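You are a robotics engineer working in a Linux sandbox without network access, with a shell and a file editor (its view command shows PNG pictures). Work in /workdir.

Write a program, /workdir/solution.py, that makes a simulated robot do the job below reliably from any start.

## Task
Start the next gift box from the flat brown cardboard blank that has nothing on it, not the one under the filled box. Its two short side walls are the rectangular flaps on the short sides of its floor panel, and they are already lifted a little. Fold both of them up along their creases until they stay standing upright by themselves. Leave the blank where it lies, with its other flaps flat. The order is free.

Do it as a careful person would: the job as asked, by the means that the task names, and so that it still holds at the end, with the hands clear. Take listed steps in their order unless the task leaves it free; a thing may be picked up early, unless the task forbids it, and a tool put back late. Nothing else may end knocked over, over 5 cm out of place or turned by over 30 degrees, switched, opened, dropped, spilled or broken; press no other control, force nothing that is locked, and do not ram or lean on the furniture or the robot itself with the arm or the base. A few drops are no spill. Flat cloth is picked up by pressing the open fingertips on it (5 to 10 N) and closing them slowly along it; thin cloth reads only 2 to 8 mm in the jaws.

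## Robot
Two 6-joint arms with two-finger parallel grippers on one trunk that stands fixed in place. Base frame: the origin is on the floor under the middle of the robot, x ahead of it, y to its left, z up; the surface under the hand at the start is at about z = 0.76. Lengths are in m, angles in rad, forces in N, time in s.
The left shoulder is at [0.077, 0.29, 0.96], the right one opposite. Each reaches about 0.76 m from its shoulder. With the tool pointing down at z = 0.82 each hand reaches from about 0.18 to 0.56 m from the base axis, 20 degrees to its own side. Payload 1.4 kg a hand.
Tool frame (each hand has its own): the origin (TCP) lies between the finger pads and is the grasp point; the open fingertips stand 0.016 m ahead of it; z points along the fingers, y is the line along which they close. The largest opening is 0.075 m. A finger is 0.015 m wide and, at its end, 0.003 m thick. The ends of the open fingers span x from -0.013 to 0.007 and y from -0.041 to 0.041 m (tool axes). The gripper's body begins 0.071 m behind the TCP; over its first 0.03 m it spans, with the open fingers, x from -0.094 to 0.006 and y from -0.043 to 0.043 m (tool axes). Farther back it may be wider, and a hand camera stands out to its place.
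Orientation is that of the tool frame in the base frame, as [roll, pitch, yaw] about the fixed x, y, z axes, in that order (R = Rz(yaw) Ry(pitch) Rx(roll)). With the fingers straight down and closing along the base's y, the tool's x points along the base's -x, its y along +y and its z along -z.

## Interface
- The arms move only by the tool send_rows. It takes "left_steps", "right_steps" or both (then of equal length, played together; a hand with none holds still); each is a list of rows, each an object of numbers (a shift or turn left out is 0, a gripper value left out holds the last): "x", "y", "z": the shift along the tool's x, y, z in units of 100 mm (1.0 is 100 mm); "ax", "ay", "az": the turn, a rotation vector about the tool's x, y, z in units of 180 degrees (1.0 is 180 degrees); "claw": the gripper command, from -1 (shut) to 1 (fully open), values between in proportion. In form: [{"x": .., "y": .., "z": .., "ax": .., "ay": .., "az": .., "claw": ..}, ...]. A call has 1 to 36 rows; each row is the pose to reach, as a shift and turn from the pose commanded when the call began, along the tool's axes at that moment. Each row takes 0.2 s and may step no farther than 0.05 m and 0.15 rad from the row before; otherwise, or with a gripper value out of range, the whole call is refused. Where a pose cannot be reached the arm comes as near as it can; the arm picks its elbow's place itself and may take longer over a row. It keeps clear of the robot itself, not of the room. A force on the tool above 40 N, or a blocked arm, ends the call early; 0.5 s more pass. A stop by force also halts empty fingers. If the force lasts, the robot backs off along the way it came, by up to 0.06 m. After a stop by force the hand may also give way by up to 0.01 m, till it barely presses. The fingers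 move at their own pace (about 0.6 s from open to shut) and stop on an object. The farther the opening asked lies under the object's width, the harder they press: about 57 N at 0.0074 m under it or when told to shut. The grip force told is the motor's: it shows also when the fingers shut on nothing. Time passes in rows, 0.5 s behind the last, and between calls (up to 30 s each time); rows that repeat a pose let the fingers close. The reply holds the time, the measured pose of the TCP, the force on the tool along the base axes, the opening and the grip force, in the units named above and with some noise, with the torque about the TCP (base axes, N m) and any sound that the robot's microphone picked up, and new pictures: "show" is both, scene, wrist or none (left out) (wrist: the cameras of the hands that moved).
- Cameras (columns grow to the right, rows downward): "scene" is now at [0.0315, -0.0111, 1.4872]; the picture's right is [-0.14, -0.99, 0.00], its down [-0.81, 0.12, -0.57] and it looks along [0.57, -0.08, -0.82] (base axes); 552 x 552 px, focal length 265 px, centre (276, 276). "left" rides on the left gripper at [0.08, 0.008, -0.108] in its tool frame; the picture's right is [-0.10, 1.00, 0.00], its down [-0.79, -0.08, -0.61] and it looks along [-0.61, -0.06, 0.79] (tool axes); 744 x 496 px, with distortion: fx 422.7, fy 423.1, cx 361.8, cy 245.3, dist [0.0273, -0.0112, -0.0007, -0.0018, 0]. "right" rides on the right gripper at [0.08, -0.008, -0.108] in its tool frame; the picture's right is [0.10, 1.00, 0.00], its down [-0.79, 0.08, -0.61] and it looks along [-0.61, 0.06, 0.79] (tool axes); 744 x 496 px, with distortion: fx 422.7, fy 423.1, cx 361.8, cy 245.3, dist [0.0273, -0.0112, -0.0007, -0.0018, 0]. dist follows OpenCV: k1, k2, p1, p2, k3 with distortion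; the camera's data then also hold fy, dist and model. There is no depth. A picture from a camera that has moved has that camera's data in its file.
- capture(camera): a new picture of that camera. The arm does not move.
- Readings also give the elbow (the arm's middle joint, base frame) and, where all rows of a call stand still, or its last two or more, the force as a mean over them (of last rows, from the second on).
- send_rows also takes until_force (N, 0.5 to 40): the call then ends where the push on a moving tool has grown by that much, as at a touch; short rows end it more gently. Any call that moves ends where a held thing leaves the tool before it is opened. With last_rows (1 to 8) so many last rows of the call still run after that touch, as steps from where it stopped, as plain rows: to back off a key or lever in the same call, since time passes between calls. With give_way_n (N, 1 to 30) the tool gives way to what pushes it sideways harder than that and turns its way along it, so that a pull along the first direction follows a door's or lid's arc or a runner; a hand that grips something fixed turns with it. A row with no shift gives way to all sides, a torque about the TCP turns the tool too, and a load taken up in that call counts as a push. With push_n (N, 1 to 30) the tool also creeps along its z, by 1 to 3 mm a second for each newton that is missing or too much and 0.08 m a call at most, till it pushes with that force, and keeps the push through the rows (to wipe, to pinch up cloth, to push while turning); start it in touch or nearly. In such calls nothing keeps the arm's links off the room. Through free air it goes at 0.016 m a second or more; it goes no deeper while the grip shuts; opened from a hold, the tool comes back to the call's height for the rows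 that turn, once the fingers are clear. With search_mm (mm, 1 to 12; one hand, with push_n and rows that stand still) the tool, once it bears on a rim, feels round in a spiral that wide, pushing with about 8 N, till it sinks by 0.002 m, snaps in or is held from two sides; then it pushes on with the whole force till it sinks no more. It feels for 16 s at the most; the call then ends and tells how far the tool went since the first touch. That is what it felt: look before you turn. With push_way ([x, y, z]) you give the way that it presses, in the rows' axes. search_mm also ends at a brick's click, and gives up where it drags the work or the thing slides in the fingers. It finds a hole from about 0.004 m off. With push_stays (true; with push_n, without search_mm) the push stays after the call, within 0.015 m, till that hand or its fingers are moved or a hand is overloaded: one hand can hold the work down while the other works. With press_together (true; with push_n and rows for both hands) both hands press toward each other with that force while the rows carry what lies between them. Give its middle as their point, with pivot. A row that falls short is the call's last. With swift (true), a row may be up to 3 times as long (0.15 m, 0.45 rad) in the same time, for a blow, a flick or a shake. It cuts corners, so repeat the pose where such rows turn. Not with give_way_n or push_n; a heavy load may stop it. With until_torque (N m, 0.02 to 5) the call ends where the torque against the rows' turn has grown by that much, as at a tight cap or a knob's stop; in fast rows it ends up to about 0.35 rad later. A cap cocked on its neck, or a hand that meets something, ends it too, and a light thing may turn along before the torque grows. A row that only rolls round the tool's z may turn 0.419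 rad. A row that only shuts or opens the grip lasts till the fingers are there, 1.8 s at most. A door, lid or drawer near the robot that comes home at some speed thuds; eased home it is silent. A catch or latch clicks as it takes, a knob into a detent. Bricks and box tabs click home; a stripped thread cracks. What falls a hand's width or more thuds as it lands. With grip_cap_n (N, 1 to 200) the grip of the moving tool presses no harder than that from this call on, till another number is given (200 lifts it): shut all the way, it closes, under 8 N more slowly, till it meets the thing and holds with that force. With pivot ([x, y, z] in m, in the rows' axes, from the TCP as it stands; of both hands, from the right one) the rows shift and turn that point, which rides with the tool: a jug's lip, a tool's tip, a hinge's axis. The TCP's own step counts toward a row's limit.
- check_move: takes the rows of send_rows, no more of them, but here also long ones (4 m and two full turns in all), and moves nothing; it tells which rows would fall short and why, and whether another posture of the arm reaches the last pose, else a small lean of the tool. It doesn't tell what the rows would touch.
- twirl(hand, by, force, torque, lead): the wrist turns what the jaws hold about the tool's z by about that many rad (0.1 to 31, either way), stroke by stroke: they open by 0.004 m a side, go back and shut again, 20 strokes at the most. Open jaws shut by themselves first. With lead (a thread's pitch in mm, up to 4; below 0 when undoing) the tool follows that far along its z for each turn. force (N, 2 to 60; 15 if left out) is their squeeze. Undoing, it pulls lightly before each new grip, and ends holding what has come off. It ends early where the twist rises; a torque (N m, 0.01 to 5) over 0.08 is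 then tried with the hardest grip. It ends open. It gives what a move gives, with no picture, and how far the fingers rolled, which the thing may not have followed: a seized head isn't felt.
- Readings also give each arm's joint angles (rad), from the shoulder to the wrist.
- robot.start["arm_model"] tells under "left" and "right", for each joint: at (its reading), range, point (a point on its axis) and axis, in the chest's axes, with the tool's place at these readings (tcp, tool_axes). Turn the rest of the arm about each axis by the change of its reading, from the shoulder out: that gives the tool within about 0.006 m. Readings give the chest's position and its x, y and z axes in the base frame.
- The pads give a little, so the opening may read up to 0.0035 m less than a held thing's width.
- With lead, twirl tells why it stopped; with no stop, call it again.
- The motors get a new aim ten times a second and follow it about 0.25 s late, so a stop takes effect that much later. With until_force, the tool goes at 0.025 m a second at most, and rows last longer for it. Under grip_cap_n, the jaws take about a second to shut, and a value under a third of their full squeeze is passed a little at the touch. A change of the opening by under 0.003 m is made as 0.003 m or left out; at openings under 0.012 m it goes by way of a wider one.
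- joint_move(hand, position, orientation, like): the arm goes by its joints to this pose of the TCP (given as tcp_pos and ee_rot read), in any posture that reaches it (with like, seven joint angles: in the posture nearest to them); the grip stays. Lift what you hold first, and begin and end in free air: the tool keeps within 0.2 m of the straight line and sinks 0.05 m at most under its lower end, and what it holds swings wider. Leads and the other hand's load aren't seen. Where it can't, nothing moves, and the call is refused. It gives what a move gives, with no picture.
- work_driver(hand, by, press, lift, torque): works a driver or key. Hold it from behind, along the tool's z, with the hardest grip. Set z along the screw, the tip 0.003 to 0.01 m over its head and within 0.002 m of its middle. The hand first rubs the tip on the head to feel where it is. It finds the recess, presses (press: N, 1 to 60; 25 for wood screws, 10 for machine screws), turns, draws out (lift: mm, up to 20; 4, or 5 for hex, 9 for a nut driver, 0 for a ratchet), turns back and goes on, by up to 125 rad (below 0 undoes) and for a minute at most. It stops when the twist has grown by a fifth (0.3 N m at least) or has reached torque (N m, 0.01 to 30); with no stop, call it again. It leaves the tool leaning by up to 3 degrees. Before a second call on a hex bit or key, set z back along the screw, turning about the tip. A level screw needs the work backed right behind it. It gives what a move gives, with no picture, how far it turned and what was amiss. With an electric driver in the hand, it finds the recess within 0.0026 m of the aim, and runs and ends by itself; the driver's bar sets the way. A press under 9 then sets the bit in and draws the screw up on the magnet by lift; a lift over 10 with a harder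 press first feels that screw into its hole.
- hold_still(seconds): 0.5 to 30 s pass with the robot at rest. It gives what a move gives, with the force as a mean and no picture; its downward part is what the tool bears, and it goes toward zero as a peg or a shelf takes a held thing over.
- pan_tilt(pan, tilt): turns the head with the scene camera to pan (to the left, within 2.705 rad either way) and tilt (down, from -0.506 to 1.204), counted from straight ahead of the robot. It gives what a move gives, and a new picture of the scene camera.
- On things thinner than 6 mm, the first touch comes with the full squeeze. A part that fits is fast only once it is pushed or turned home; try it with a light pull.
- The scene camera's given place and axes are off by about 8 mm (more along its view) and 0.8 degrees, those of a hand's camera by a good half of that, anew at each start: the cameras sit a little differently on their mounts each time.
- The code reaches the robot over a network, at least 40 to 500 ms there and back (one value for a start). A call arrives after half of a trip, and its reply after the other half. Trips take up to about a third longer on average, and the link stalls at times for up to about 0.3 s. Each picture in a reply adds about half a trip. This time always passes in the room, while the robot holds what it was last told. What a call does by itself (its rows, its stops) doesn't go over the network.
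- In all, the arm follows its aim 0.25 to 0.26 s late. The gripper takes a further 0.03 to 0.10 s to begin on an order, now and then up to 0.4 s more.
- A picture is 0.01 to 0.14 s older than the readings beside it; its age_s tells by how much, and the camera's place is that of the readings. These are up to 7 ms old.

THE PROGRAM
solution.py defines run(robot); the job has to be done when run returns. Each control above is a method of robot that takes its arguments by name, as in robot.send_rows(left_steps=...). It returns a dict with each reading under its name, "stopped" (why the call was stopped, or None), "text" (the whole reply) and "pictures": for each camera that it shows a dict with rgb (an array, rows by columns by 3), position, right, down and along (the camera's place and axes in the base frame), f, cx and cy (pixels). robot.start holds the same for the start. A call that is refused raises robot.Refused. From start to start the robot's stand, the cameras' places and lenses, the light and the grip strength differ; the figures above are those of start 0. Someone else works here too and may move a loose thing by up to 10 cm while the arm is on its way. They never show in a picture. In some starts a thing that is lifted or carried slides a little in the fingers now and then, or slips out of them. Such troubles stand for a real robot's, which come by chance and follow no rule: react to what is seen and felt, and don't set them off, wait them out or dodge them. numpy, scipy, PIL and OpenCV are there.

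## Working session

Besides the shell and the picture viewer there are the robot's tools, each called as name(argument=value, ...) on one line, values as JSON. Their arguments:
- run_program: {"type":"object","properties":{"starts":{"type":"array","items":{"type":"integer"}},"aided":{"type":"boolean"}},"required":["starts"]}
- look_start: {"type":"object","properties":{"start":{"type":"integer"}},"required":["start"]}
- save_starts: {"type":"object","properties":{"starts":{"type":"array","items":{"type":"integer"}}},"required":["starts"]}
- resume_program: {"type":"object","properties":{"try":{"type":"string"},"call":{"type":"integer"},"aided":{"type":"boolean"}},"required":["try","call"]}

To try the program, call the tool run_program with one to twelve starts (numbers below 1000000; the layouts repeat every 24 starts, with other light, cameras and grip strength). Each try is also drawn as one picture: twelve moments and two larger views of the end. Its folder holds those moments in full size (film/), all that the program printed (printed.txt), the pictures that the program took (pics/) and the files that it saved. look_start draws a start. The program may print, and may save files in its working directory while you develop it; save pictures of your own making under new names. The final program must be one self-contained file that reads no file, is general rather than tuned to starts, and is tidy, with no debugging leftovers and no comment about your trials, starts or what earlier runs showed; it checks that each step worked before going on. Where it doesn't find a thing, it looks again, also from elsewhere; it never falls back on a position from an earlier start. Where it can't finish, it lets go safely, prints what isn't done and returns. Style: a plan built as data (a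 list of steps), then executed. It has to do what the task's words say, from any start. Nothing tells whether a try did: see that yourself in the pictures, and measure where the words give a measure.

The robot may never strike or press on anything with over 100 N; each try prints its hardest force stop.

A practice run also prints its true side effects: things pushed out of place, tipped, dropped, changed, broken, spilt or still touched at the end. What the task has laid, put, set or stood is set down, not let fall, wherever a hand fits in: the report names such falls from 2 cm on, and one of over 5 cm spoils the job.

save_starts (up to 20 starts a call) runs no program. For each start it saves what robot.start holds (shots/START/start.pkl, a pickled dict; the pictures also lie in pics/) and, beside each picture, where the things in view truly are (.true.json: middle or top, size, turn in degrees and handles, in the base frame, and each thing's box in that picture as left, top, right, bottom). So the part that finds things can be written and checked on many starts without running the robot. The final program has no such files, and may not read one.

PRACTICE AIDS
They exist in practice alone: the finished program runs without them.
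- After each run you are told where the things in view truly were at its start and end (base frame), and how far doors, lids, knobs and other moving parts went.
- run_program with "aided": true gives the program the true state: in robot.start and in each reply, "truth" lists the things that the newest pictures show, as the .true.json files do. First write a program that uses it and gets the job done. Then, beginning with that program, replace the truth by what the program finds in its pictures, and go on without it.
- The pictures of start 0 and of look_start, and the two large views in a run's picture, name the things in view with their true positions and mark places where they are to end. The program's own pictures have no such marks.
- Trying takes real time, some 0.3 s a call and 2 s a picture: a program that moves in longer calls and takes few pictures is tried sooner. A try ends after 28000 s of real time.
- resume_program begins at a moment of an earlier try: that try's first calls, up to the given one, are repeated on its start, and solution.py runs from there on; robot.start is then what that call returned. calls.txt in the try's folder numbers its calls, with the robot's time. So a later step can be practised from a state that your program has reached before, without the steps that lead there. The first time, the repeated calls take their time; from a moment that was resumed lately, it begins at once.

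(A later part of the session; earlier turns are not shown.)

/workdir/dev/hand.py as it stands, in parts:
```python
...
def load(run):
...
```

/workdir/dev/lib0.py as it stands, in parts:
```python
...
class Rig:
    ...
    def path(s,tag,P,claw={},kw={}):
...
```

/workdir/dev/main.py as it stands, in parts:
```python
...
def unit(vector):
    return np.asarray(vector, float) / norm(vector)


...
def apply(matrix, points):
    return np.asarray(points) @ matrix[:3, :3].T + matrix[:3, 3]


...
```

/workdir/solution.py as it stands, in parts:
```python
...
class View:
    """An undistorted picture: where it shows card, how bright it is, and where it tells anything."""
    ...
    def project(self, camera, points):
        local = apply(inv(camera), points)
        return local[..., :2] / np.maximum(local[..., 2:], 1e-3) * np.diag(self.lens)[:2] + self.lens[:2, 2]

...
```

```bash
cd /workdir; sed -n 420,790p dev/main.py; cat dev/tail.py
```

```text
        self.aim = self.tool    # the pose last commanded, from which rows count
        self.given_mount = inv(self.tool) @ camera_pose(robot.start["pictures"][side])
        self.true_mount = None

    @property
    def mount(self):
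        return self.given_mount if self.true_mount is None else self.true_mount

    @property
    def tip(self):
        return apply(self.tool, TIP)

    def read(self, reply):
        self.tool = pose(Rotation.from_euler("xyz", reply[f"{self.side}_ee_rot"]).as_matrix(),
                         reply[f"{self.side}_tcp_pos"])
        self.joints = np.array(reply[f"{self.side}_joint angles"])[self.JOINTS]

    def forward(self, joints):
        """The tool's pose at these joint angles, and a point and the direction of each joint's axis."""
        moved, points, axes = np.eye(4), [], []
        for point, axis, change in zip(self.points, self.axes, joints - self.model_joints):
            points.append(apply(moved, point))
            axes.append(moved[:3, :3] @ axis)
            rotation = turn(axis * change)
            moved = moved @ pose(rotation, point - rotation @ point)
        return moved @ self.model_tool, np.array(points), np.array(axes)

    def solve(self, goal, margin=0.08):
        """Joint angles that reach the pose and keep a margin to their ends, or None."""
        joints = self.joints
        for _ in range(40):
            tool, points, axes = self.forward(joints)
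            error = np.r_[goal[:3, 3] - tool[:3, 3], 0.2 * turn_vector(goal[:3, :3] @ tool[:3, :3].T)]
            if norm(error) < 2e-4:
                return joints
            slope = np.vstack([np.cross(axes, tool[:3, 3] - points).T, 0.2 * axes.T])
            step = np.linalg.solve(slope.T @ slope + 1e-5 * np.eye(6), slope.T @ error)
            joints = np.clip(joints + step * min(1, 0.4 / np.abs(step).max()),
                             self.limits[0] + margin, self.limits[1] - margin)
        return None

    def bend(self, goal):
        """How far the elbow is bent at this pose; 0 where it can't be reached."""
        joints = self.solve(goal)
        return 0 if joints is None else joints[self.ELBOW]

    def pose_facing(self, target):
        """A pose over the table from which the camera sees the fingertip in front of the target."""
        heading = unit((target - self.points[0]) * [1, 1, 0])
        for tilt in np.radians([0, 10, 20, 30]):
            axes = tool_axes(np.tan(tilt) * heading - UP, heading)
            ray = axes @ (TIP - self.mount[:3, 3])
            goal = tool_with_tip_at(axes, target + ray * SURVEY_HEIGHT / ray[2])
            if self.bend(goal) >= GOOD_BEND:
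                return goal
        raise Setback(f"the {self.side} hand can't get over the blank")

    def play(self, poses, **options):
        """Moves through the poses, one row each, and comes to rest at the last."""
        poses = poses + [poses[-1]] * 3
        for first in range(0, len(poses), 36):
            batch = poses[first:first + 36]
            rows = []
            for step in (inv(self.aim) @ goal for goal in batch):
                values = np.r_[step[:3, 3] * 10, turn_vector(step[:3, :3]) / np.pi, -1]
                rows.append(dict(zip(("x", "y", "z", "ax", "ay", "az", "claw"), values.tolist())))
            reply = self.robot.send_rows(**{f"{self.side}_steps": rows}, **options)
            self.read(reply)
            if reply["stopped"] or "out of reach" in reply["text"]:
                self.aim = self.tool
                raise Setback(f"the {self.side} arm stopped short ({reply['stopped'] or 'out of reach'})")
            self.aim = batch[-1]
        if distance_between(self.tool, self.aim)[0] > 0.03:
            self.aim = self.tool
            raise Setback(f"the {self.side} arm did not arrive")

    def swing_to(self, goal):
        """Goes through free air by turning all joints evenly, so every row can be reached."""
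        start, end = self.solve(self.aim, margin=0), self.solve(goal)
        if end is None:
            raise Setback(f"the {self.side} arm can't reach that far")
        start = self.joints if start is None else start
        for count in range(2, 200):
            poses = [self.forward(joints)[0] for joints in np.linspace(start, end, count)]
            if all(np.all(np.less(distance_between(a, b), (0.03, 0.1))) for a, b in zip(poses, poses[1:])):
                break
        self.play(poses)

    def shift(self, *shifts, step=0.015, **options):
        """Goes in straight lines through the shifts, all counted from where the hand is."""
        poses = []
        for a, b in zip((np.zeros(3),) + shifts, shifts):
            count = int(norm(b - a) / step) + 2
            poses += [shifted(self.aim, point) for point in np.linspace(a, b, count)[1:]]
        self.play(poses, **options)

    def withdraw(self, height):
        """Draws the fingers back along themselves till their tip is that high, or as far as it can."""
        pointing = self.aim[:3, 2]
        least_bend = min(self.joints[self.ELBOW] - 0.1, LEAST_BEND)
        for rise in np.arange(TABLE_Z + height - self.tip[2], 0.01, -0.01):
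            shift = pointing * rise / pointing[2]
            if self.bend(shifted(self.aim, shift)) > least_bend:
                return self.shift(shift)

    def park(self):
        """Goes high up and to its own side, clear of the table and of the head camera's view."""
        ahead = np.array([1.0, 0, 0])
        place = self.points[0] * [1, 1, 0] + ahead * 0.25 + UP * (TABLE_Z + PARK_HEIGHT)
        goal = tool_with_tip_at(tool_axes(0.4 * ahead - UP, ahead), place)
        if not np.allclose(self.aim, goal, atol=0.005):
            self.withdraw(PARK_HEIGHT - 0.04)
            self.swing_to(goal)

    def view(self):
        view = View(self.robot.capture(camera=self.side)["pictures"][self.side])
        self.tool = view.camera @ inv(self.given_mount)
        return view


# ------------------------------------------------------------------- pushing

class Stroke:
    """A push against one face of a wall, and the hand's attitude for it, in the blank's frame.

    A place is given by its distance from the crease toward the pushed face's side and by
    its height. The wall's slope counts from that side, so a push always makes it grow.
    """

    def __init__(self, wall, from_outside, along, lean, tilt):
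        """`along` is the place on the crease. The fingers lean the way of the push and tilt along the crease."""
        self.wall, self.from_outside = wall, from_outside
        self.back = np.array([WALL_SIGN[wall] * (1.0 if from_outside else -1.0), 0, 0])
        self.origin = np.array([WALL_SIGN[wall] * HINGE_X, along, 0])
        crease = np.array([0, -np.sign(along), 0])
        self.axes = tool_axes(np.tan(tilt) * crease - np.tan(lean) * self.back - UP, crease)
        self.hand = np.linspace(HAND[:-1] - TIP, HAND[1:] - TIP, 80).reshape(-1, 3) @ self.axes.T

    def slope(self, angles):
        return angles[self.wall] if self.from_outside else np.pi - angles[self.wall]

    def place(self, distance, height):
        return self.origin + self.back * distance + UP * height

    @staticmethod
    def height(slope):
        return max(WALL_HEIGHT * np.sin(slope) - BELOW_EDGE, LEAST_HEIGHT)

    def touch(self, slope, height):
        """The fingertip's distance at which the fingers just touch the wall."""
        points = self.hand[height + self.hand[:, 2] <= max(WALL_HEIGHT * np.sin(slope), height + 0.003)]
        return np.max((height + points[:, 2]) / np.tan(slope) - points @ self.back)

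    def gap(self, tip, slope):
        return (tip - self.origin) @ self.back - self.touch(slope, tip[2])

    def contact(self, slope):
        return self.place(self.touch(slope, self.height(slope)), self.height(slope))

    def advance(self, tip, slope, goal):
        """The place at which a fingertip that touches the wall has turned it on to the goal."""
        rise = WALL_HEIGHT * (np.sin(min(goal, RISE_END)) - np.sin(min(slope, RISE_END)))
        height = np.clip(WALL_HEIGHT * np.sin(goal) - LEAST_BELOW_EDGE, tip[2], tip[2] + rise)
        return self.place(self.touch(goal, height) + self.gap(tip, slope), height)

    def entry(self, slope):
        """The place beside the wall, below its free edge, from which the push begins."""
        return self.place(WALL_HEIGHT * max(np.cos(slope), 0) + STAND_OFF, self.height(slope))

    def drawn_back(self, place, height):
        """The place at that height from which the fingers go along themselves to `place`."""
        pointing = self.axes[:, 2]
        return place + pointing * (height - place[2]) / pointing[2]


def choose_stroke(arm, blank, wall, angles):
    """The stroke that gets best under the wall while the arm's elbow stays well bent, or None."""
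    def bend(stroke):
        ends = [stroke.entry(stroke.slope(angles)), stroke.contact(UPRIGHT)]
        places = ends + [stroke.drawn_back(place, HOVER_HEIGHT) for place in ends]
        return min(GOOD_BEND, *(arm.bend(blank @ tool_with_tip_at(stroke.axes, place)) for place in places))

    near_end = np.sign(apply(inv(blank), arm.points[0])[1] - 0.1)
    tilts = [(0, 0.02), (10, 0.02), (20, 0.02), (30, 0.02), (30, 0.04), (35, 0.04), (40, 0.04)]
    best = max((Stroke(wall, angles[wall] < UPRIGHT, near_end * along, *np.radians([lean, tilt]))
                for lean, (tilt, along) in product((25, 20, 15, 10, 5), tilts)), key=bend)
    return best if bend(best) >= LEAST_BEND else None


class Guide:
    """Steers one arm by its camera. Each look corrects where the arm's readings put the blank."""

    SLACK = np.array([0.02, 0.02, 0.015, 0.07, 0.07, 0.07])

    def __init__(self, arm, blank, angles):
        self.arm, self.blank, self.angles = arm, blank, angles
        self.skew = np.eye(3)   # turns the tool's read axes into its true ones

    @property
    def tip(self):
        return apply(inv(self.blank), self.arm.tip)

    def look(self, wall, reach, view=None):
        """Finds the blank within `reach` pixels of where it should show; tells whether the wall was measured."""
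        arm = self.arm
        view = view or arm.view()
        view.mask_hand(arm.mount, 35 if arm.true_mount is None else 18)
        camera = tool_with_tip_at(arm.tool[:3, :3] @ self.skew, arm.tip) @ arm.mount
        fit = fit_model(view, inv(self.blank) @ camera, self.angles, [wall], self.SLACK, reach)
        tool = self.blank @ fit.camera @ inv(arm.mount)
        skew = arm.tool[:3, :3].T @ tool[:3, :3]
        if not fit.sound or norm(turn_vector(skew)) > np.radians(15):
            raise Setback(f"the {arm.side} hand's camera doesn't show the blank where it was")
        self.blank, self.skew = shifted(self.blank, arm.tip - apply(tool, TIP)), skew
        measured = fit.measured([wall])
        self.angles.update(measured)
        return bool(measured)

    def survey(self, wall):
        """Measures the free wall from above, with the fingertip in front of the blank's floor."""
        arm = self.arm
        for share in (0.5, 1.0, 0.0):
            target = apply(self.blank, [WALL_SIGN[wall] * HINGE_X * share, 0.01, 0])
            arm.swing_to(arm.pose_facing(target))
            view = arm.view()
            if arm.true_mount is None:
                arm.true_mount = mount_from_fingertip(view, arm.given_mount)
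            if self.look(wall, 50, view):
                return
        raise Setback(f"the {arm.side} hand's camera doesn't show the {wall} wall")

    def go(self, *places, **options):
        """Takes the fingertip through places in the blank's frame."""
        self.arm.shift(*(self.blank[:3, :3] @ (place - self.tip) for place in places), **options)

    def enter(self, stroke):
        """Takes the fingertip down beside the wall, and makes up for what the soft joints fall short."""
        slope = stroke.slope(self.angles)
        entry = stroke.entry(slope)
        self.arm.swing_to(self.blank @ tool_with_tip_at(stroke.axes, stroke.drawn_back(entry, HOVER_HEIGHT)))
        self.look(stroke.wall, 50)
        self.go(stroke.drawn_back(entry, entry[2] + 0.03))
        for _ in range(6):
            self.look(stroke.wall, 20)
            if abs(stroke.slope(self.angles) - slope) > np.radians(10):
                raise Setback(f"the {stroke.wall} wall is not where it was")
            if np.all(np.abs(entry - self.tip) < (0.008, 0.01, 0.004)):
                return
            self.go(entry, step=0.008, until_force=25)
        raise Setback(f"the fingers don't get down beside the {stroke.wall} wall")

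    def close_in(self, stroke):
        """Brings the finger almost to the wall in short moves, each making up for the sag of the last."""
        contact = stroke.contact(stroke.slope(self.angles))
        for gap in CLOSING_GAPS:
            self.go(contact + stroke.back * gap + UP * SAG, step=0.006)

    def push(self, stroke):
        """Turns the wall on in measured steps till it is upright.

        The finger rises with the wall's edge: one that only pushed in would shove the whole blank.
        """
        slope = stroke.slope(self.angles)
        for _ in range(16):
            if slope > UPRIGHT - AIM_TOLERANCE:
                return
            goal = slope + min(PUSH_STEP, 0.7 * (UPRIGHT - slope))
            self.go(stroke.advance(self.tip, slope, goal), step=0.003)
            slope = stroke.slope(self.angles) if self.look(stroke.wall, 20) else goal
            if stroke.gap(self.tip, slope) < -0.012:
                raise Setback(f"the fingers missed the {stroke.wall} wall")

    def fold(self, wall):
        """Pushes the wall upright from the side that it leans to, and takes the hand off it."""
        stroke = choose_stroke(self.arm, self.blank, wall, self.angles)
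        if stroke is None:
            raise Setback(f"the {wall} wall is out of the {self.arm.side} arm's reach")
        self.enter(stroke)
        self.close_in(stroke)
        self.push(stroke)
        self.go(self.tip + stroke.back * 0.012, step=0.006)
        self.arm.withdraw(HOVER_HEIGHT + 0.01)


# ----------------------------------------------------------------------- job

class Job:
    """The steps that the plan names."""

    HEAD_VIEWS = [(0.0, 1.0), (0.35, 0.9), (-0.35, 0.9), (0.0, 0.7), (0.0, 1.2)]
    HEAD_SLACK = np.array([0.04, 0.04, 0.008, 0.015, 0.015, 0.08])

    def __init__(self, robot):
        self.robot = robot
        self.arms = [Arm(robot, side) for side in ("left", "right")]
        self.blank = None
        self.angles = dict.fromkeys(WALL_SIGN, np.radians(30))

    def upright(self, wall):
        return abs(self.angles[wall] - UPRIGHT) < UPRIGHT_TOLERANCE

    def arm_for(self, wall):
        """The arm on the wall's side of the blank, or the other one if only that reaches it."""
        leftward = WALL_SIGN[wall] * self.blank[1, 0]
        for arm in self.arms if leftward > 0 else self.arms[::-1]:
            if choose_stroke(arm, self.blank, wall, self.angles):
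                return arm
        raise Setback(f"the {wall} wall is out of reach")

    def park_hands(self):
        for arm in self.arms:
            arm.park()

    def find_blank(self):
        """Finds the blank whose whole outline and floor lie bare; gives the walls that were measured."""
        for pan, tilt in self.HEAD_VIEWS:
            view = View(self.robot.pan_tilt(pan=pan, tilt=tilt)["pictures"]["scene"])
            rough = search_table(view, view.camera, (0.5, 0.0), 0.35, np.radians(np.arange(0, 360, 4)))
            fit = fit_model(view, inv(rough) @ view.camera, self.angles, WALL_SIGN, self.HEAD_SLACK, 12)
            if fit.sound:
                blank = view.camera @ inv(fit.camera)
                self.blank = pose(turn(UP * np.arctan2(blank[1, 0], blank[0, 0])), [*blank[:2, 3], TABLE_Z])
                self.angles.update(fit.measured(WALL_SIGN))
                return fit.measured(WALL_SIGN)
        raise Setback("the bare blank is not in sight")

    def stand_up(self, wall):
        """Folds one wall till it is seen to stand upright with the hand off it."""
        guide = Guide(self.arm_for(wall), self.blank, self.angles)
        guide.survey(wall)
        for _ in range(3):
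            if not self.upright(wall):
                guide.fold(wall)
                guide.survey(wall)
        guide.arm.park()
        if not self.upright(wall):
            raise Setback(f"the {wall} wall doesn't stay upright")

    def check_walls(self):
        """Looks at both walls with the hands clear, and goes back to one that isn't seen to stand."""
        measured = self.find_blank()
        for wall in WALL_SIGN:
            if wall not in measured or not self.upright(wall):
                self.stand_up(wall)

    def attempt(self, *steps):
        """Runs the steps; tells whether they all worked."""
        try:
            for name, *arguments in steps:
                getattr(self, name)(*arguments)
        except (Setback, self.robot.Refused) as setback:
            print("Setback:", setback)
            return False
        return True


def run(robot):
    job = Job(robot)
    for number, step in enumerate(PLAN):
        if not (job.attempt(step) or any(job.attempt(*RECOVERY, step) for _ in range(RETRIES))):
            job.attempt(("park_hands",))
            print("Not done:", ", ".join(" ".join(step) for step in PLAN[number:]))
            return
    print("Both side walls stand upright.")


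# ---- development logging (not part of the final program)
import pickle as _pk, time as _tm
np.set_printoptions(precision=1, suppress=True, linewidth=200)
_LOG = []; _T = {}
class _Proxy:
    def __init__(s, r): s._r = r; s.start = r.start; s.Refused = r.Refused
    def __getattr__(s, n):
        def f(**k):
            r = getattr(s._r, n)(**k)
            for a in r.get('truth') or []:
                if 'lower blank' in a['name'] or a['name'] == 'flat box blank': _T[a['name'].replace('lower blank ', '')] = a
            _T['pic'] = next(iter(r['pictures'].values())) if r.get('pictures') else _T.get('pic')
            if 'time' in r: _T['t'] = r['time']
            if r.get('stopped'): print('   STOP', r['stopped'])
            return r
        return f
def _truth():
    if 'left wall' not in _T: return ''
    b = _T.get('flat box blank', {})
    return f"TRUE L={_T['left wall']['now']} R={_T.get('right wall',{}).get('now')} {b.get('centre',[0,0])[:2]} {b.get('yaw')}"
_fm = fit_model
def fit_model(view, camera, angles, walls, slack, reach):
    a0 = dict(angles); t = _tm.time(); f = _fm(view, camera, angles, walls, slack, reach)
    _LOG.append(dict(pic=_T['pic'], known=view.known > 0.5, guess=camera, a0=a0, walls=list(walls), reach=reach, camera=f.camera, angles=f.angles,
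                     true={w: _T[w + ' wall']['now'] for w in WALL_SIGN if w + ' wall' in _T}, share=f.share, hits=f.hits))
    print(f"  #{len(_LOG)-1} t={_T.get('t',0):.0f} {'+'.join(w[0] for w in walls)} hits={f.hits} {f.share:.2f} ang={np.degrees(list(f.angles.values()))} sd={np.degrees(list(f.doubts.values()))} d={norm(f.camera[:3,3]-camera[:3,3])*1e3:.0f}mm/{np.degrees(distance_between(f.camera,camera)[1]):.1f} {_truth()}", end='' if len(walls) == 1 else '\n')
    return f
_lk = Guide.look
def _look(s, *a, **k):
    try: return _lk(s, *a, **k)
    finally: print(f" tip={s.tip*1e3} lag={(apply(s.arm.aim,TIP)-s.arm.tip)*1e3} elb={np.degrees(s.arm.joints[2]):.0f} skew={np.degrees(norm(turn_vector(s.skew))):.1f}")
Guide.look = _look
_go = Guide.go
def _go2(s, *a, **k):
    try: return _go(s, *a, **k)
    finally: print(f"      go to={a[-1]*1e3} got={s.tip*1e3}")
Guide.go = _go2
_en = Guide.enter
def _enter(g, s):
    z = s.axes[:, 2]
    print(f"  stroke {g.arm.side} {s.wall} out={s.from_outside} along={s.origin[1]} lean={np.degrees(np.arctan2(-z@s.back,-z[2])):.0f} tilt={np.degrees(np.arctan2(z[1],-z[2])):.0f} entry={s.entry(s.slope(g.angles))*1e3}")
    return _en(g, s)
Guide.enter = _enter
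_mf = mount_from_fingertip
def mount_from_fingertip(v, m):
    r = _mf(v, m); print('  mount', None if r is None else (r - m)[:3, 3] * 1e3); return r
_run = run
def run(robot):
    try: _run(_Proxy(robot))
    finally: _pk.dump(_LOG, open('log.pkl', 'wb'))
```

```bash
cd /workdir; cat solution.py | tail -50; diff dev/main_v4.py dev/main_v5.py; cat dev/contact.py
```

```text
        guide = Guide(self.arm_for(wall), self.blank, self.angles)
        guide.survey(wall)
        for _ in range(3):
            if not self.upright(wall):
                guide.fold(wall)
                guide.survey(wall)
        guide.arm.park()
        if not self.upright(wall):
            raise Setback(f"the {wall} wall doesn't stay upright")

    def check_walls(self):
        """Looks at both walls with the hands clear, and goes back to one that isn't seen to stand."""
        measured = self.find_blank()
        for wall in WALL_SIGN:
            if wall not in measured or not self.upright(wall):
                self.stand_up(wall)

    def attempt(self, *steps):
        """Runs the steps; tells whether they all worked."""
        try:
            for name, *arguments in steps:
                getattr(self, name)(*arguments)
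        except (Setback, self.robot.Refused) as setback:
            print("Setback:", setback)
            return False
        return True


def run(robot):
    job = Job(robot)
    for number, step in enumerate(PLAN):
        if not (job.attempt(step) or any(job.attempt(*RECOVERY, step) for _ in range(RETRIES))):
            job.attempt(("park_hands",))
            print("Not done:", ", ".join(" ".join(step) for step in PLAN[number:]))
            return
    print("Both side walls stand upright.")

import pickle
def run(robot):
    job = Job(robot); job.park_hands(); job.find_blank(); out = []
    for wall, arm in zip(("left", "right"), job.arms):
        target = apply(job.blank, [WALL_SIGN[wall] * HINGE_X * 0.5, 0.01, 0])
        arm.swing_to(arm.pose_facing(target))
        for claw in (-1, -0.2, 0.3):
            r = robot.send_rows(**{f"{arm.side}_steps": [dict(claw=claw)] * 4})
            pic = robot.capture(camera=arm.side)
            out.append(dict(side=arm.side, claw=claw, gap=r[f"{arm.side}_finger_gap"], gap2=pic.get(f"{arm.side}_finger_gap"), pic=pic["pictures"][arm.side], mount=arm.given_mount))
            print(arm.side, claw, out[-1]['gap'], out[-1]['gap2'])
        arm.park()
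    pickle.dump(out, open("slot.pkl", "wb"))
66,67c66,67
< FIRST_GAP = 0.003       # and when it begins to rise
< JOINT_SLACK = 0.005     # so much of a rise is lost in the joints after a way down
---
> CLOSING_GAPS = (0.018, 0.011, 0.003)
> SAG = 0.003             # about what the hand sinks when its joints turn back
670a671,676
>     def close_in(self, stroke):
>         """Brings the finger almost to the wall in short moves, each making up for the sag of the last."""
>         contact = stroke.contact(stroke.slope(self.angles))
>         for gap in CLOSING_GAPS:
>             self.go(contact + stroke.back * gap + UP * SAG, step=0.006)
> 
677d682
<         self.go(stroke.contact(slope) + stroke.back * FIRST_GAP + UP * JOINT_SLACK, step=0.006)
692a698
>         self.close_in(stroke)
import sys, re, glob; sys.path.insert(0,'/workdir/dev')
import numpy as np, main as M
for run in sorted(sum((glob.glob(f'/workdir/runs/{p}*') for p in sys.argv[1:]),[])):
    print(run[-12:]); s=None
    for line in open(run+'/printed.txt'):
        m=re.search(r'stroke (\w+) (\w+) out=(\w+) along=(\S+) lean=(\S+) tilt=(\S+)',line)
        if m:
            s=M.Stroke(m[2],m[3]=='True',float(m[4]),*np.radians([float(m[5]),abs(float(m[6]))])); print('  ',m[0]); B0=None; continue
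        if ' go to' in line and '-g' in sys.argv: print('      ',line.strip())
        if 'Setback' in line or 'STOP' in line: print('  ',line.strip())
        m=re.search(r'L=(\S+) R=(\S+) \[(\S+), (\S+)\].*tip=\[([^\]]*)\] lag=\[([^\]]*)\] elb=(\d+)',line)
        if m and s:
            tip=np.array(m[5].split(),float); lag=np.array(m[6].split(),float)
            if tip[2]>60: continue
            a=float(m[1] if s.wall=='left' else m[2]); sl=np.radians(a if s.from_outside else 180-a); B=np.array([float(m[3]),float(m[4])]); B0=B if B0 is None else B0
            d=(tip/1e3-s.origin)@s.back
            print(f'      ang={a:5.1f} d={d*1e3:5.1f} z={tip[2]:5.1f} overlap={60.7*np.sin(sl)-tip[2]:5.1f} gap={(d-s.touch(sl,tip[2]/1e3))*1e3:5.1f} lagz={lag[2]:5.1f} slide={np.linalg.norm(B-B0)*1e3:4.1f} elb={m[7]}')
```

```bash
cd /workdir; cp dev/main_v2.py solution.py; cat > dev/slot_view.py <<'E'
import sys,pickle,glob; sys.path.insert(0,'/workdir/dev')
import numpy as np, cv2, main as M
rows=[]
for s in (0,22,9):
    out=pickle.load(open(f'/workdir/runs/016_start{s}/slot.pkl','rb')); row=[]
    for o in out:
        v=M.View(o['pic']); c,r=np.round(v.project(o['mount'],M.TIP)).astype(int)
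        img=cv2.undistort(np.array(o['pic']['rgb']),v.lens,np.array(o['pic']['dist'],float))
        p=img[r-50:r+90,c-110:c+110]
        row.append(cv2.resize(p,None,fx=1.4,fy=1.4,interpolation=cv2.INTER_CUBIC))
    rows.append(np.hstack(row))
cv2.imwrite('/workdir/dev/v.png',np.vstack(rows)[...,::-1])
E
python dev/slot_view.py
```

```text
(no output)
```

View /workdir/dev/v.png

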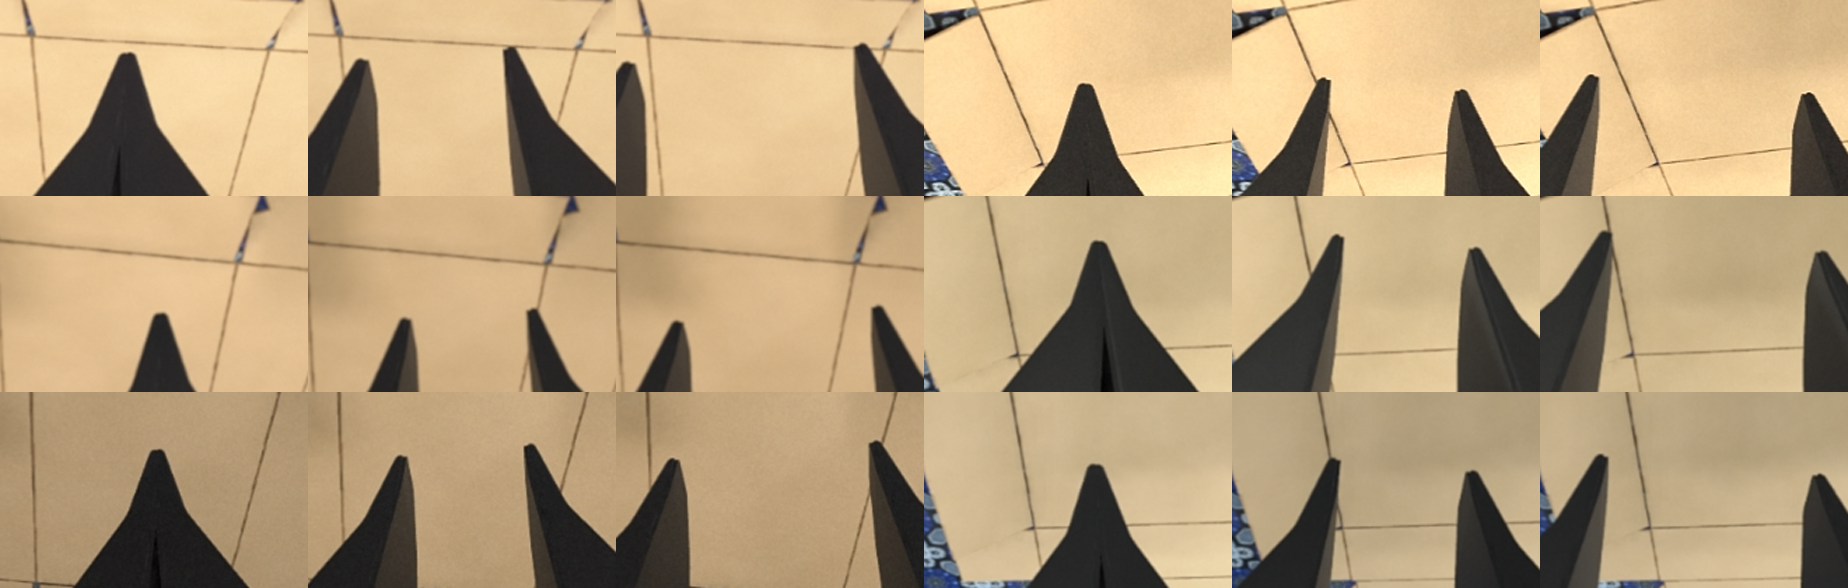

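```bash
cd /workdir; cat > dev/slot.py <<'E'
import sys,pickle,glob; sys.path.insert(0,'/workdir/dev')
import numpy as np, cv2, main as M
from numpy.linalg import inv,norm
def tips(v,mount):
    c,r=np.round(v.project(mount,M.TIP)).astype(int)
    hw,up,dn=150,50,50
    patch=v.card[r-up:r+dn,c-hw:c+hw]
    dark=cv2.morphologyEx((patch<0.5).astype(np.uint8),cv2.MORPH_OPEN,np.ones((5,5)))
    n,lab=cv2.connectedComponents(dark); res=[]
    for l in set(lab[-1])-{0}:
        rows,cols=np.nonzero(lab==l)
        if rows.min()<3 or not 4<=(rows==rows.min()+6).sum()<=24 : continue
        res.append((cols[rows<rows.min()+4].mean()+c-hw, rows.min()-0.5+r-up,(rows==rows.min()+6).sum()))
    return sorted(res)
for s in (22,9,6,3,1,0):
    out=pickle.load(open(f'/workdir/runs/016_start{s}/slot.pkl','rb'))
    for o in out:
        v=M.View(o['pic']); t=tips(v,o['mount']); nom=M.apply(inv(o['mount']),M.TIP)
        line=f"{s:3} {o['side']:5} gap={o['gap']:.4f} f={v.lens[0,0]:.0f} nom={np.round(nom*1e3,1)} |{norm(nom)*1e3:.1f}| {np.round(t,1).tolist()}"
        if len(t)==2:
            a,b=[M.unit(inv(v.lens)@[p[0],p[1],1]) for p in t]
            # ranges along both rays such that tips differ along tool y
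            y=o['mount'][:3,:3].T@[0,1,0]
            ang=np.arccos(a@b); mid=M.unit(a+b)
            rng=(o['gap']+0.003)*np.sqrt(1-(y@mid)**2)/(2*np.tan(ang/2))
            line+=f" range={rng*1e3:.1f} e={(rng-norm(nom))*1e3:.1f}"
        print(line)
E
python dev/slot.py
```

```text
 22 left  gap=0.0000 f=423 nom=[ -1.3 -17.2 141.4] |142.5| [[362.4, 228.5, 12.0]]
 22 left  gap=0.0301 f=423 nom=[ -1.3 -17.2 141.4] |142.5| [[316.7, 232.5, 9.0], [408.8, 225.5, 8.0]] range=151.5 e=9.0
 22 left  gap=0.0490 f=423 nom=[ -1.3 -17.2 141.4] |142.5| [[291.2, 234.5, 10.0], [435.0, 223.5, 10.0]] range=152.3 e=9.8
 22 right gap=0.0000 f=423 nom=[  0.5 -16.7 144.2] |145.2| [[377.3, 178.5, 14.0]]
 22 right gap=0.0301 f=423 nom=[  0.5 -16.7 144.2] |145.2| [[327.4, 174.5, 10.0], [426.6, 183.5, 12.0]] range=141.7 e=-3.5
 22 right gap=0.0490 f=423 nom=[  0.5 -16.7 144.2] |145.2| [[454.3, 186.5, 13.0]]
  9 left  gap=0.0000 f=423 nom=[ -1.5 -17.3 143.2] |144.2| [[359.0, 185.5, 13.0]]
  9 left  gap=0.0300 f=423 nom=[ -1.5 -17.3 143.2] |144.2| [[312.8, 190.5, 11.0], [405.5, 182.5, 10.0]] range=151.1 e=6.9
  9 left  gap=0.0490 f=423 nom=[ -1.5 -17.3 143.2] |144.2| [[287.2, 192.5, 12.0], [432.7, 179.5, 11.0]] range=151.7 e=7.5
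  9 right gap=0.0000 f=423 nom=[  0.3 -16.5 144. ] |144.9| [[375.0, 199.5, 14.0]]
  9 right gap=0.0300 f=423 nom=[  0.3 -16.5 144. ] |144.9| [[324.5, 195.5, 10.0], [424.3, 204.5, 13.0]] range=139.6 e=-5.3
  9 right gap=0.0490 f=423 nom=[  0.3 -16.5 144. ] |144.9| [[452.0, 206.5, 13.0]]
  6 left  gap=0.0000 f=423 nom=[  0.3 -17.6 142.9] |144.0| [[356.2, 197.5, 13.0]]
  6 left  gap=0.0300 f=423 nom=[  0.3 -17.6 142.9] |144.0| [[308.2, 202.5, 11.0], [404.6, 194.5, 10.0]] range=144.8 e=0.7
  6 left  gap=0.0490 f=423 nom=[  0.3 -17.6 142.9] |144.0| [[281.2, 204.5, 12.0], [432.9, 192.5, 11.0]] range=145.0 e=1.0
  6 right gap=0.0000 f=423 nom=[ -0.3 -17.7 143.4] |144.5| [[212.3, 203.5, 6.0], [364.1, 196.5, 13.0]] range=8.6 e=-135.9
  6 right gap=0.0300 f=423 nom=[ -0.3 -17.7 143.4] |144.5| [[212.5, 205.5, 6.0], [313.4, 193.5, 11.0], [413.8, 201.5, 12.0]]
  6 right gap=0.0490 f=423 nom=[ -0.3 -17.7 143.4] |144.5| [[212.4, 207.5, 7.0], [284.7, 190.5, 11.0], [441.9, 203.5, 12.0]]
  3 left  gap=0.0000 f=423 nom=[  0.2 -16.6 143.9] |144.8| [[365.5, 194.5, 14.0]]
  3 left  gap=0.0300 f=423 nom=[  0.2 -16.6 143.9] |144.8| [[315.0, 199.5, 12.0], [416.4, 190.5, 12.0]] range=137.9 e=-6.9
  3 left  gap=0.0490 f=423 nom=[  0.2 -16.6 143.9] |144.8| [[287.0, 201.5, 13.0], [445.7, 186.5, 12.0]] range=138.8 e=-6.0
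  3 right gap=0.0000 f=423 nom=[  1.1 -18.  143. ] |144.2| [[364.0, 190.5, 13.0]]
  3 right gap=0.0300 f=423 nom=[  1.1 -18.  143. ] |144.2| [[314.7, 186.5, 10.0], [412.4, 195.5, 11.0]] range=143.2 e=-1.0
  3 right gap=0.0490 f=423 nom=[  1.1 -18.  143. ] |144.2| [[439.4, 198.5, 13.0]]
  1 left  gap=0.0000 f=423 nom=[ -0.7 -17.9 142.6] |143.7| [[370.0, 180.5, 13.0]]
  1 left  gap=0.0301 f=423 nom=[ -0.7 -17.9 142.6] |143.7| [[319.5, 185.5, 11.0], [420.8, 176.5, 11.0]] range=139.2 e=-4.6
  1 left  gap=0.0490 f=423 nom=[ -0.7 -17.9 142.6] |143.7| [[291.4, 187.5, 12.0], [450.3, 173.5, 12.0]] range=139.4 e=-4.3
  1 right gap=0.0000 f=423 nom=[ -0.  -16.9 143.9] |144.9| [[367.2, 186.5, 14.0]]
  1 right gap=0.0301 f=423 nom=[ -0.  -16.9 143.9] |144.9| [[316.8, 182.5, 11.0], [417.0, 191.5, 12.0]] range=140.1 e=-4.7
  1 right gap=0.0490 f=423 nom=[ -0.  -16.9 143.9] |144.9| [[444.9, 193.5, 13.0]]
  0 left  gap=0.0000 f=423 nom=[  0.3 -16.6 143.3] |144.2| [[215.6, 236.5, 11.0], [343.6, 184.5, 15.0]] range=9.2 e=-135.0
  0 left  gap=0.0300 f=423 nom=[  0.3 -16.6 143.3] |144.2| [[215.5, 236.5, 11.0], [290.5, 189.5, 13.0], [397.4, 179.5, 11.0]]
  0 left  gap=0.0490 f=423 nom=[  0.3 -16.6 143.3] |144.2| [[260.7, 191.5, 14.0], [428.4, 178.5, 12.0]] range=131.6 e=-12.6
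  0 right gap=0.0000 f=423 nom=[  0.5 -17.4 143.1] |144.1| [[367.6, 204.5, 14.0]]
  0 right gap=0.0300 f=423 nom=[  0.5 -17.4 143.1] |144.1| [[317.9, 200.5, 10.0], [416.6, 208.5, 11.0]] range=141.2 e=-2.9
  0 right gap=0.0490 f=423 nom=[  0.5 -17.4 143.1] |144.1| [[289.2, 198.5, 11.0], [444.1, 211.5, 13.0]] range=141.7 e=-2.4
```

```bash
cd /workdir; python dev/contact.py 014_start22 014_start3 | cut -c1-110
```

```text
/014_start22
   stroke right right out=True along=-0.04 lean=25 tilt=40
      ang= 30.0 d= 89.8 z= 43.9 overlap=-13.6 gap=  6.5 lagz= -4.9 slide= 0.0 elb=71
      ang= 30.0 d= 75.8 z= 13.4 overlap= 16.9 gap= 24.9 lagz= -5.7 slide= 0.0 elb=69
      ang= 30.8 d= 48.7 z= 13.1 overlap= 18.0 gap= -1.3 lagz=  5.3 slide= 1.0 elb=75
      ang= 37.4 d= 45.8 z= 20.8 overlap= 16.1 gap= -0.9 lagz=  6.0 slide= 1.4 elb=76
      ang= 45.6 d= 40.4 z= 29.1 overlap= 14.3 gap= -1.0 lagz=  6.2 slide= 3.6 elb=78
      ang= 54.1 d= 34.4 z= 36.1 overlap= 13.1 gap= -0.6 lagz=  5.5 slide= 3.6 elb=80
      ang= 65.2 d= 24.1 z= 40.8 overlap= 14.3 gap= -0.4 lagz=  5.7 slide= 3.6 elb=82
      ang= 74.4 d= 14.5 z= 40.1 overlap= 18.4 gap=  0.1 lagz=  6.0 slide= 3.6 elb=84
      ang= 82.8 d=  8.1 z= 40.7 overlap= 19.5 gap= -0.1 lagz=  5.4 slide= 3.6 elb=85
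      ang= 88.9 d=  3.7 z= 40.0 overlap= 20.7 gap= -0.1 lagz=  6.0 slide= 3.6 elb=86
      ang= 89.8 d=  3.1 z= 40.0 overlap= 20.7 gap= -0.0 lagz=  6.1 slide= 3.6 elb=87
   stroke left left out=True along=-0.02 lean=25 tilt=0
      ang= 29.9 d= 91.7 z= 43.9 overlap=-13.6 gap=  8.4 lagz= -0.2 slide= 0.0 elb=141
      ang= 29.9 d= 76.1 z= 13.2 overlap= 17.1 gap= 25.9 lagz= -1.3 slide= 0.0 elb=140
      ang= 34.7 d= 52.8 z= 20.5 overlap= 14.1 gap=  4.6 lagz=  3.0 slide= 6.4 elb=132
      ang= 41.3 d= 49.0 z= 26.6 overlap= 13.5 gap=  4.8 lagz=  5.0 slide= 7.8 elb=131
      ang= 50.7 d= 42.1 z= 34.0 overlap= 13.0 gap=  4.7 lagz=  4.6 slide= 8.5 elb=129
      ang= 63.7 d= 30.6 z= 42.8 overlap= 11.6 gap=  4.4 lagz=  2.1 slide= 8.5 elb=126
      ang= 75.7 d= 18.3 z= 46.9 overlap= 11.9 gap=  3.3 lagz= -2.0 slide= 8.5 elb=124
      ang= 86.4 d=  9.6 z= 46.6 overlap= 14.0 gap=  3.9 lagz= -1.7 slide= 8.5 elb=122
      ang= 89.0 d=  7.9 z= 46.4 overlap= 14.3 gap=  4.3 lagz= -1.4 slide= 8.5 elb=121
s/014_start3
   stroke right right out=True along=-0.04 lean=15 tilt=40
      ang= 30.0 d= 83.4 z= 40.1 overlap= -9.8 gap=  6.3 lagz= -2.4 slide= 0.0 elb=71
      ang= 30.0 d= 76.6 z= 12.7 overlap= 17.6 gap= 23.0 lagz= -2.9 slide= 0.0 elb=66
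      ang= 31.5 d= 52.4 z= 15.1 overlap= 16.6 gap= -0.7 lagz=  6.5 slide= 0.0 elb=73
      ang= 38.7 d= 49.1 z= 23.0 overlap= 15.0 gap=  0.2 lagz=  7.2 slide= 2.2 elb=74
      ang= 47.8 d= 42.9 z= 30.9 overlap= 14.1 gap=  0.6 lagz=  6.8 slide= 2.8 elb=76
      ang= 56.5 d= 35.9 z= 36.8 overlap= 13.8 gap=  0.8 lagz=  7.5 slide= 4.2 elb=77
      ang= 67.1 d= 26.3 z= 41.2 overlap= 14.7 gap=  1.1 lagz=  6.0 slide= 4.2 elb=80
      ang= 77.6 d= 15.4 z= 40.9 overlap= 18.4 gap=  1.2 lagz=  6.8 slide= 4.2 elb=83
      ang= 84.8 d=  7.7 z= 40.9 overlap= 19.6 gap=  0.9 lagz=  6.6 slide= 4.2 elb=84
      ang= 88.8 d=  4.6 z= 40.8 overlap= 19.9 gap=  0.7 lagz=  6.7 slide= 4.2 elb=85
      ang= 89.5 d=  4.0 z= 40.9 overlap= 19.8 gap=  0.6 lagz=  6.7 slide= 4.2 elb=85
   stroke left left out=True along=-0.02 lean=25 tilt=0
      ang= 29.8 d= 86.8 z= 47.2 overlap=-17.0 gap= -2.6 lagz= -2.6 slide= 0.0 elb=132
      ang= 29.8 d= 78.0 z= 11.6 overlap= 18.6 gap= 28.3 lagz= -2.1 slide= 0.0 elb=132
      ang= 32.4 d= 49.7 z= 18.9 overlap= 13.6 gap= -0.1 lagz=  3.9 slide= 1.4 elb=124
      ang= 39.9 d= 45.5 z= 25.6 overlap= 13.3 gap=  0.2 lagz=  5.9 slide= 2.8 elb=122
      ang= 49.0 d= 39.1 z= 33.1 overlap= 12.7 gap=  0.3 lagz=  6.0 slide= 2.8 elb=120
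      ang= 60.9 d= 29.4 z= 41.7 overlap= 11.3 gap=  0.4 lagz=  3.6 slide= 2.8 elb=117
      ang= 73.7 d= 16.6 z= 48.0 overlap= 10.3 gap= -0.5 lagz= -1.6 slide= 2.8 elb=115
      ang= 82.3 d=  8.2 z= 47.0 overlap= 13.2 gap= -1.0 lagz= -0.3 slide= 2.8 elb=112
      ang= 89.3 d=  2.1 z= 47.8 overlap= 12.9 gap= -1.2 lagz= -0.8 slide= 2.8 elb=111
```

```bash
cd /workdir; python dev/contact.py 015_start0 -g | cut -c1-110 | head -75
```

```text
s/015_start0
   stroke right right out=True along=-0.04 lean=15 tilt=40
       go to=[171.7 -65.2  42.3] got=[171.4 -65.8  44.4]
      ang= 30.0 d= 85.1 z= 44.6 overlap=-14.3 gap=  0.2 lagz= -3.5 slide= 0.0 elb=70
       go to=[163.6 -40.   12.3] got=[162.8 -39.7  13.2]
      ang= 30.0 d= 75.1 z= 13.5 overlap= 16.8 gap= 21.2 lagz= -4.0 slide= 0.0 elb=67
       go to=[160.4 -40.   15.4] got=[162.3 -38.1  14.5]
       go to=[153.4 -40.   15.4] got=[150.6 -43.5   2.4]
       go to=[145.4 -40.   15.4] got=[146.3 -37.6  16.8]
       go to=[140.2 -40.   25.5] got=[141.9 -38.9  26.9]
      ang= 31.1 d= 54.4 z= 26.6 overlap=  4.8 gap= -0.1 lagz=  6.9 slide= 0.0 elb=72
       go to=[136.6 -40.   29.2] got=[137.2 -41.2  30.1]
      ang= 34.7 d= 52.1 z= 29.9 overlap=  4.7 gap= -0.1 lagz=  6.2 slide= 2.8 elb=74
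       go to=[133.8 -40.   31.9] got=[133.  -39.4  32.1]
      ang= 36.7 d= 50.8 z= 31.6 overlap=  4.7 gap= -0.2 lagz=  6.1 slide= 9.4 elb=76
       go to=[132.2 -40.   33.2] got=[132.1 -40.2  33.2]
      ang= 38.6 d= 49.4 z= 32.8 overlap=  5.1 gap= -0.4 lagz=  6.3 slide=13.9 elb=78
       go to=[130.6 -40.   34.6] got=[131.1 -40.   34.8]
      ang= 41.2 d= 47.7 z= 34.8 overlap=  5.2 gap= -0.5 lagz=  6.2 slide=18.9 elb=80
       go to=[128.5 -40.   36.3] got=[127.5 -39.4  37.2]
      ang= 44.7 d= 45.3 z= 37.0 overlap=  5.7 gap= -0.3 lagz=  5.6 slide=24.7 elb=83
       go to=[125.7 -40.   38.4] got=[124.7 -40.9  38.5]
      ang= 48.7 d= 42.2 z= 38.4 overlap=  7.2 gap= -0.1 lagz=  5.5 slide=29.7 elb=85
       go to=[122.4 -40.   40.6] got=[121.  -40.8  40.3]
      ang= 59.3 d= 32.2 z= 40.3 overlap= 11.9 gap= -0.6 lagz=  6.0 slide=29.7 elb=88
       go to=[111.4 -40.   41.5] got=[111.4 -40.7  41.3]
      ang= 69.1 d= 22.9 z= 41.3 overlap= 15.4 gap= -0.2 lagz=  6.1 slide=29.7 elb=89
       go to=[101.4 -40.   41.3] got=[100.8 -39.8  40.8]
      ang= 79.6 d= 12.2 z= 40.6 overlap= 19.1 gap=  0.1 lagz=  6.9 slide=29.7 elb=91
       go to=[ 94.2 -40.   40.6] got=[ 93.9 -40.1  40.6]
      ang= 86.4 d=  5.7 z= 40.2 overlap= 20.4 gap=  0.1 lagz=  7.0 slide=29.7 elb=92
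       go to=[ 92.7 -40.   40.2] got=[ 92.1 -40.6  40.7]
      ang= 89.0 d=  3.9 z= 40.6 overlap= 20.1 gap=  0.1 lagz=  6.8 slide=29.7 elb=92
       go to=[ 92.1 -40.   40.6] got=[ 91.5 -40.3  40.6]
      ang= 90.5 d=  3.0 z= 40.7 overlap= 20.0 gap=  0.3 lagz=  6.8 slide=29.7 elb=92
       go to=[104.  -40.1  40.7] got=[102.3 -37.6  48.4]
   stroke left left out=True along=-0.02 lean=25 tilt=0
       go to=[-177.8  -20.    42. ] got=[-176.5  -19.6   47.1]
      ang= 29.8 d= 89.6 z= 47.1 overlap=-16.9 gap=  0.4 lagz= -2.5 slide= 0.0 elb=134
       go to=[-163.8  -20.    12. ] got=[-163.2  -19.9   11.8]
      ang= 29.8 d= 75.2 z= 11.8 overlap= 18.4 gap= 25.6 lagz= -1.8 slide= 0.0 elb=135
       go to=[-157.1  -20.    14.6] got=[-157.1  -19.8   14.2]
       go to=[-150.1  -20.    14.6] got=[-149.6  -19.6   15.1]
       go to=[-142.1  -20.    14.6] got=[-142.1  -20.    14.8]
       go to=[-136.2  -20.    23.6] got=[-137.9  -21.5   19.3]
      ang= 29.8 d= 50.0 z= 18.2 overlap= 12.0 gap= -1.6 lagz=  2.6 slide= 0.0 elb=128
       go to=[-133.2  -20.    26.9] got=[-135.   -19.8   23.1]
      ang= 34.0 d= 48.0 z= 22.4 overlap= 11.5 gap= -1.6 lagz=  6.8 slide= 1.0 elb=127
       go to=[-130.4  -20.    30.7] got=[-129.5  -19.1   30.3]
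      ang= 42.4 d= 42.9 z= 29.8 overlap= 11.1 gap= -1.3 lagz=  7.2 slide= 2.2 elb=125
       go to=[-124.2  -20.    36.6] got=[-122.6  -19.7   38.3]
      ang= 53.5 d= 34.7 z= 38.1 overlap= 10.7 gap= -1.0 lagz=  6.1 slide= 2.2 elb=122
       go to=[-114.5  -20.    42.9] got=[-111.7  -17.9   48.5]
      ang= 60.2 d= 23.4 z= 48.5 overlap=  4.2 gap= -8.5 lagz=  1.1 slide= 2.2 elb=120
       go to=[-101.4  -20.    48.5] got=[-99.9 -20.1  50.8]
      ang= 60.2 d= 11.3 z= 49.9 overlap=  2.8 gap=-21.1 lagz= -0.9 slide= 2.2 elb=118
   Setback: the fingers missed the left wall
   stroke left left out=True along=-0.02 lean=25 tilt=0
       go to=[-156.1  -20.    64.1] got=[-155.   -18.6   72.1]
       go to=[-142.1  -20.    34.1] got=[-140.5  -20.6   34.3]
      ang= 60.2 d= 53.2 z= 34.4 overlap= 18.3 gap= 25.8 lagz= -3.7 slide= 0.0 elb=126
       go to=[-134.7  -20.    37.5] got=[-136.2  -21.    36. ]
       go to=[-127.7  -20.    37.5] got=[-127.   -19.6   37.3]
       go to=[-119.7  -20.    37.5] got=[-120.   -19.9   38. ]
       go to=[-109.3  -20.    39.1] got=[-109.9  -20.2   39.2]
      ang= 64.0 d= 22.7 z= 38.1 overlap= 16.5 gap= -1.7 lagz= -2.3 slide= 0.0 elb=119
       go to=[-101.   -20.    38.1] got=[-100.1  -19.2   38.3]
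      ang= 74.1 d= 11.6 z= 38.2 overlap= 20.2 gap= -2.4 lagz= -2.3 slide= 0.0 elb=116
       go to=[-93.4 -20.   38.2] got=[-93.  -19.4  37.9]
      ang= 81.4 d=  4.9 z= 37.4 overlap= 22.6 gap= -3.7 lagz= -1.7 slide= 0.0 elb=114
       go to=[-89.6 -20.   37.4] got=[-89.  -19.6  38.1]
      ang= 86.7 d=  0.6 z= 38.0 overlap= 22.6 gap= -4.4 lagz= -2.3 slide= 0.0 elb=114
       go to=[-87.9 -20.   38. ] got=[-86.7 -19.4  37.8]
      ang= 89.2 d= -1.4 z= 37.4 overlap= 23.3 gap= -4.7 lagz= -1.8 slide= 0.0 elb=113
       go to=[-99.6 -19.8  37.4] got=[-98.8 -22.6  30.8]
```

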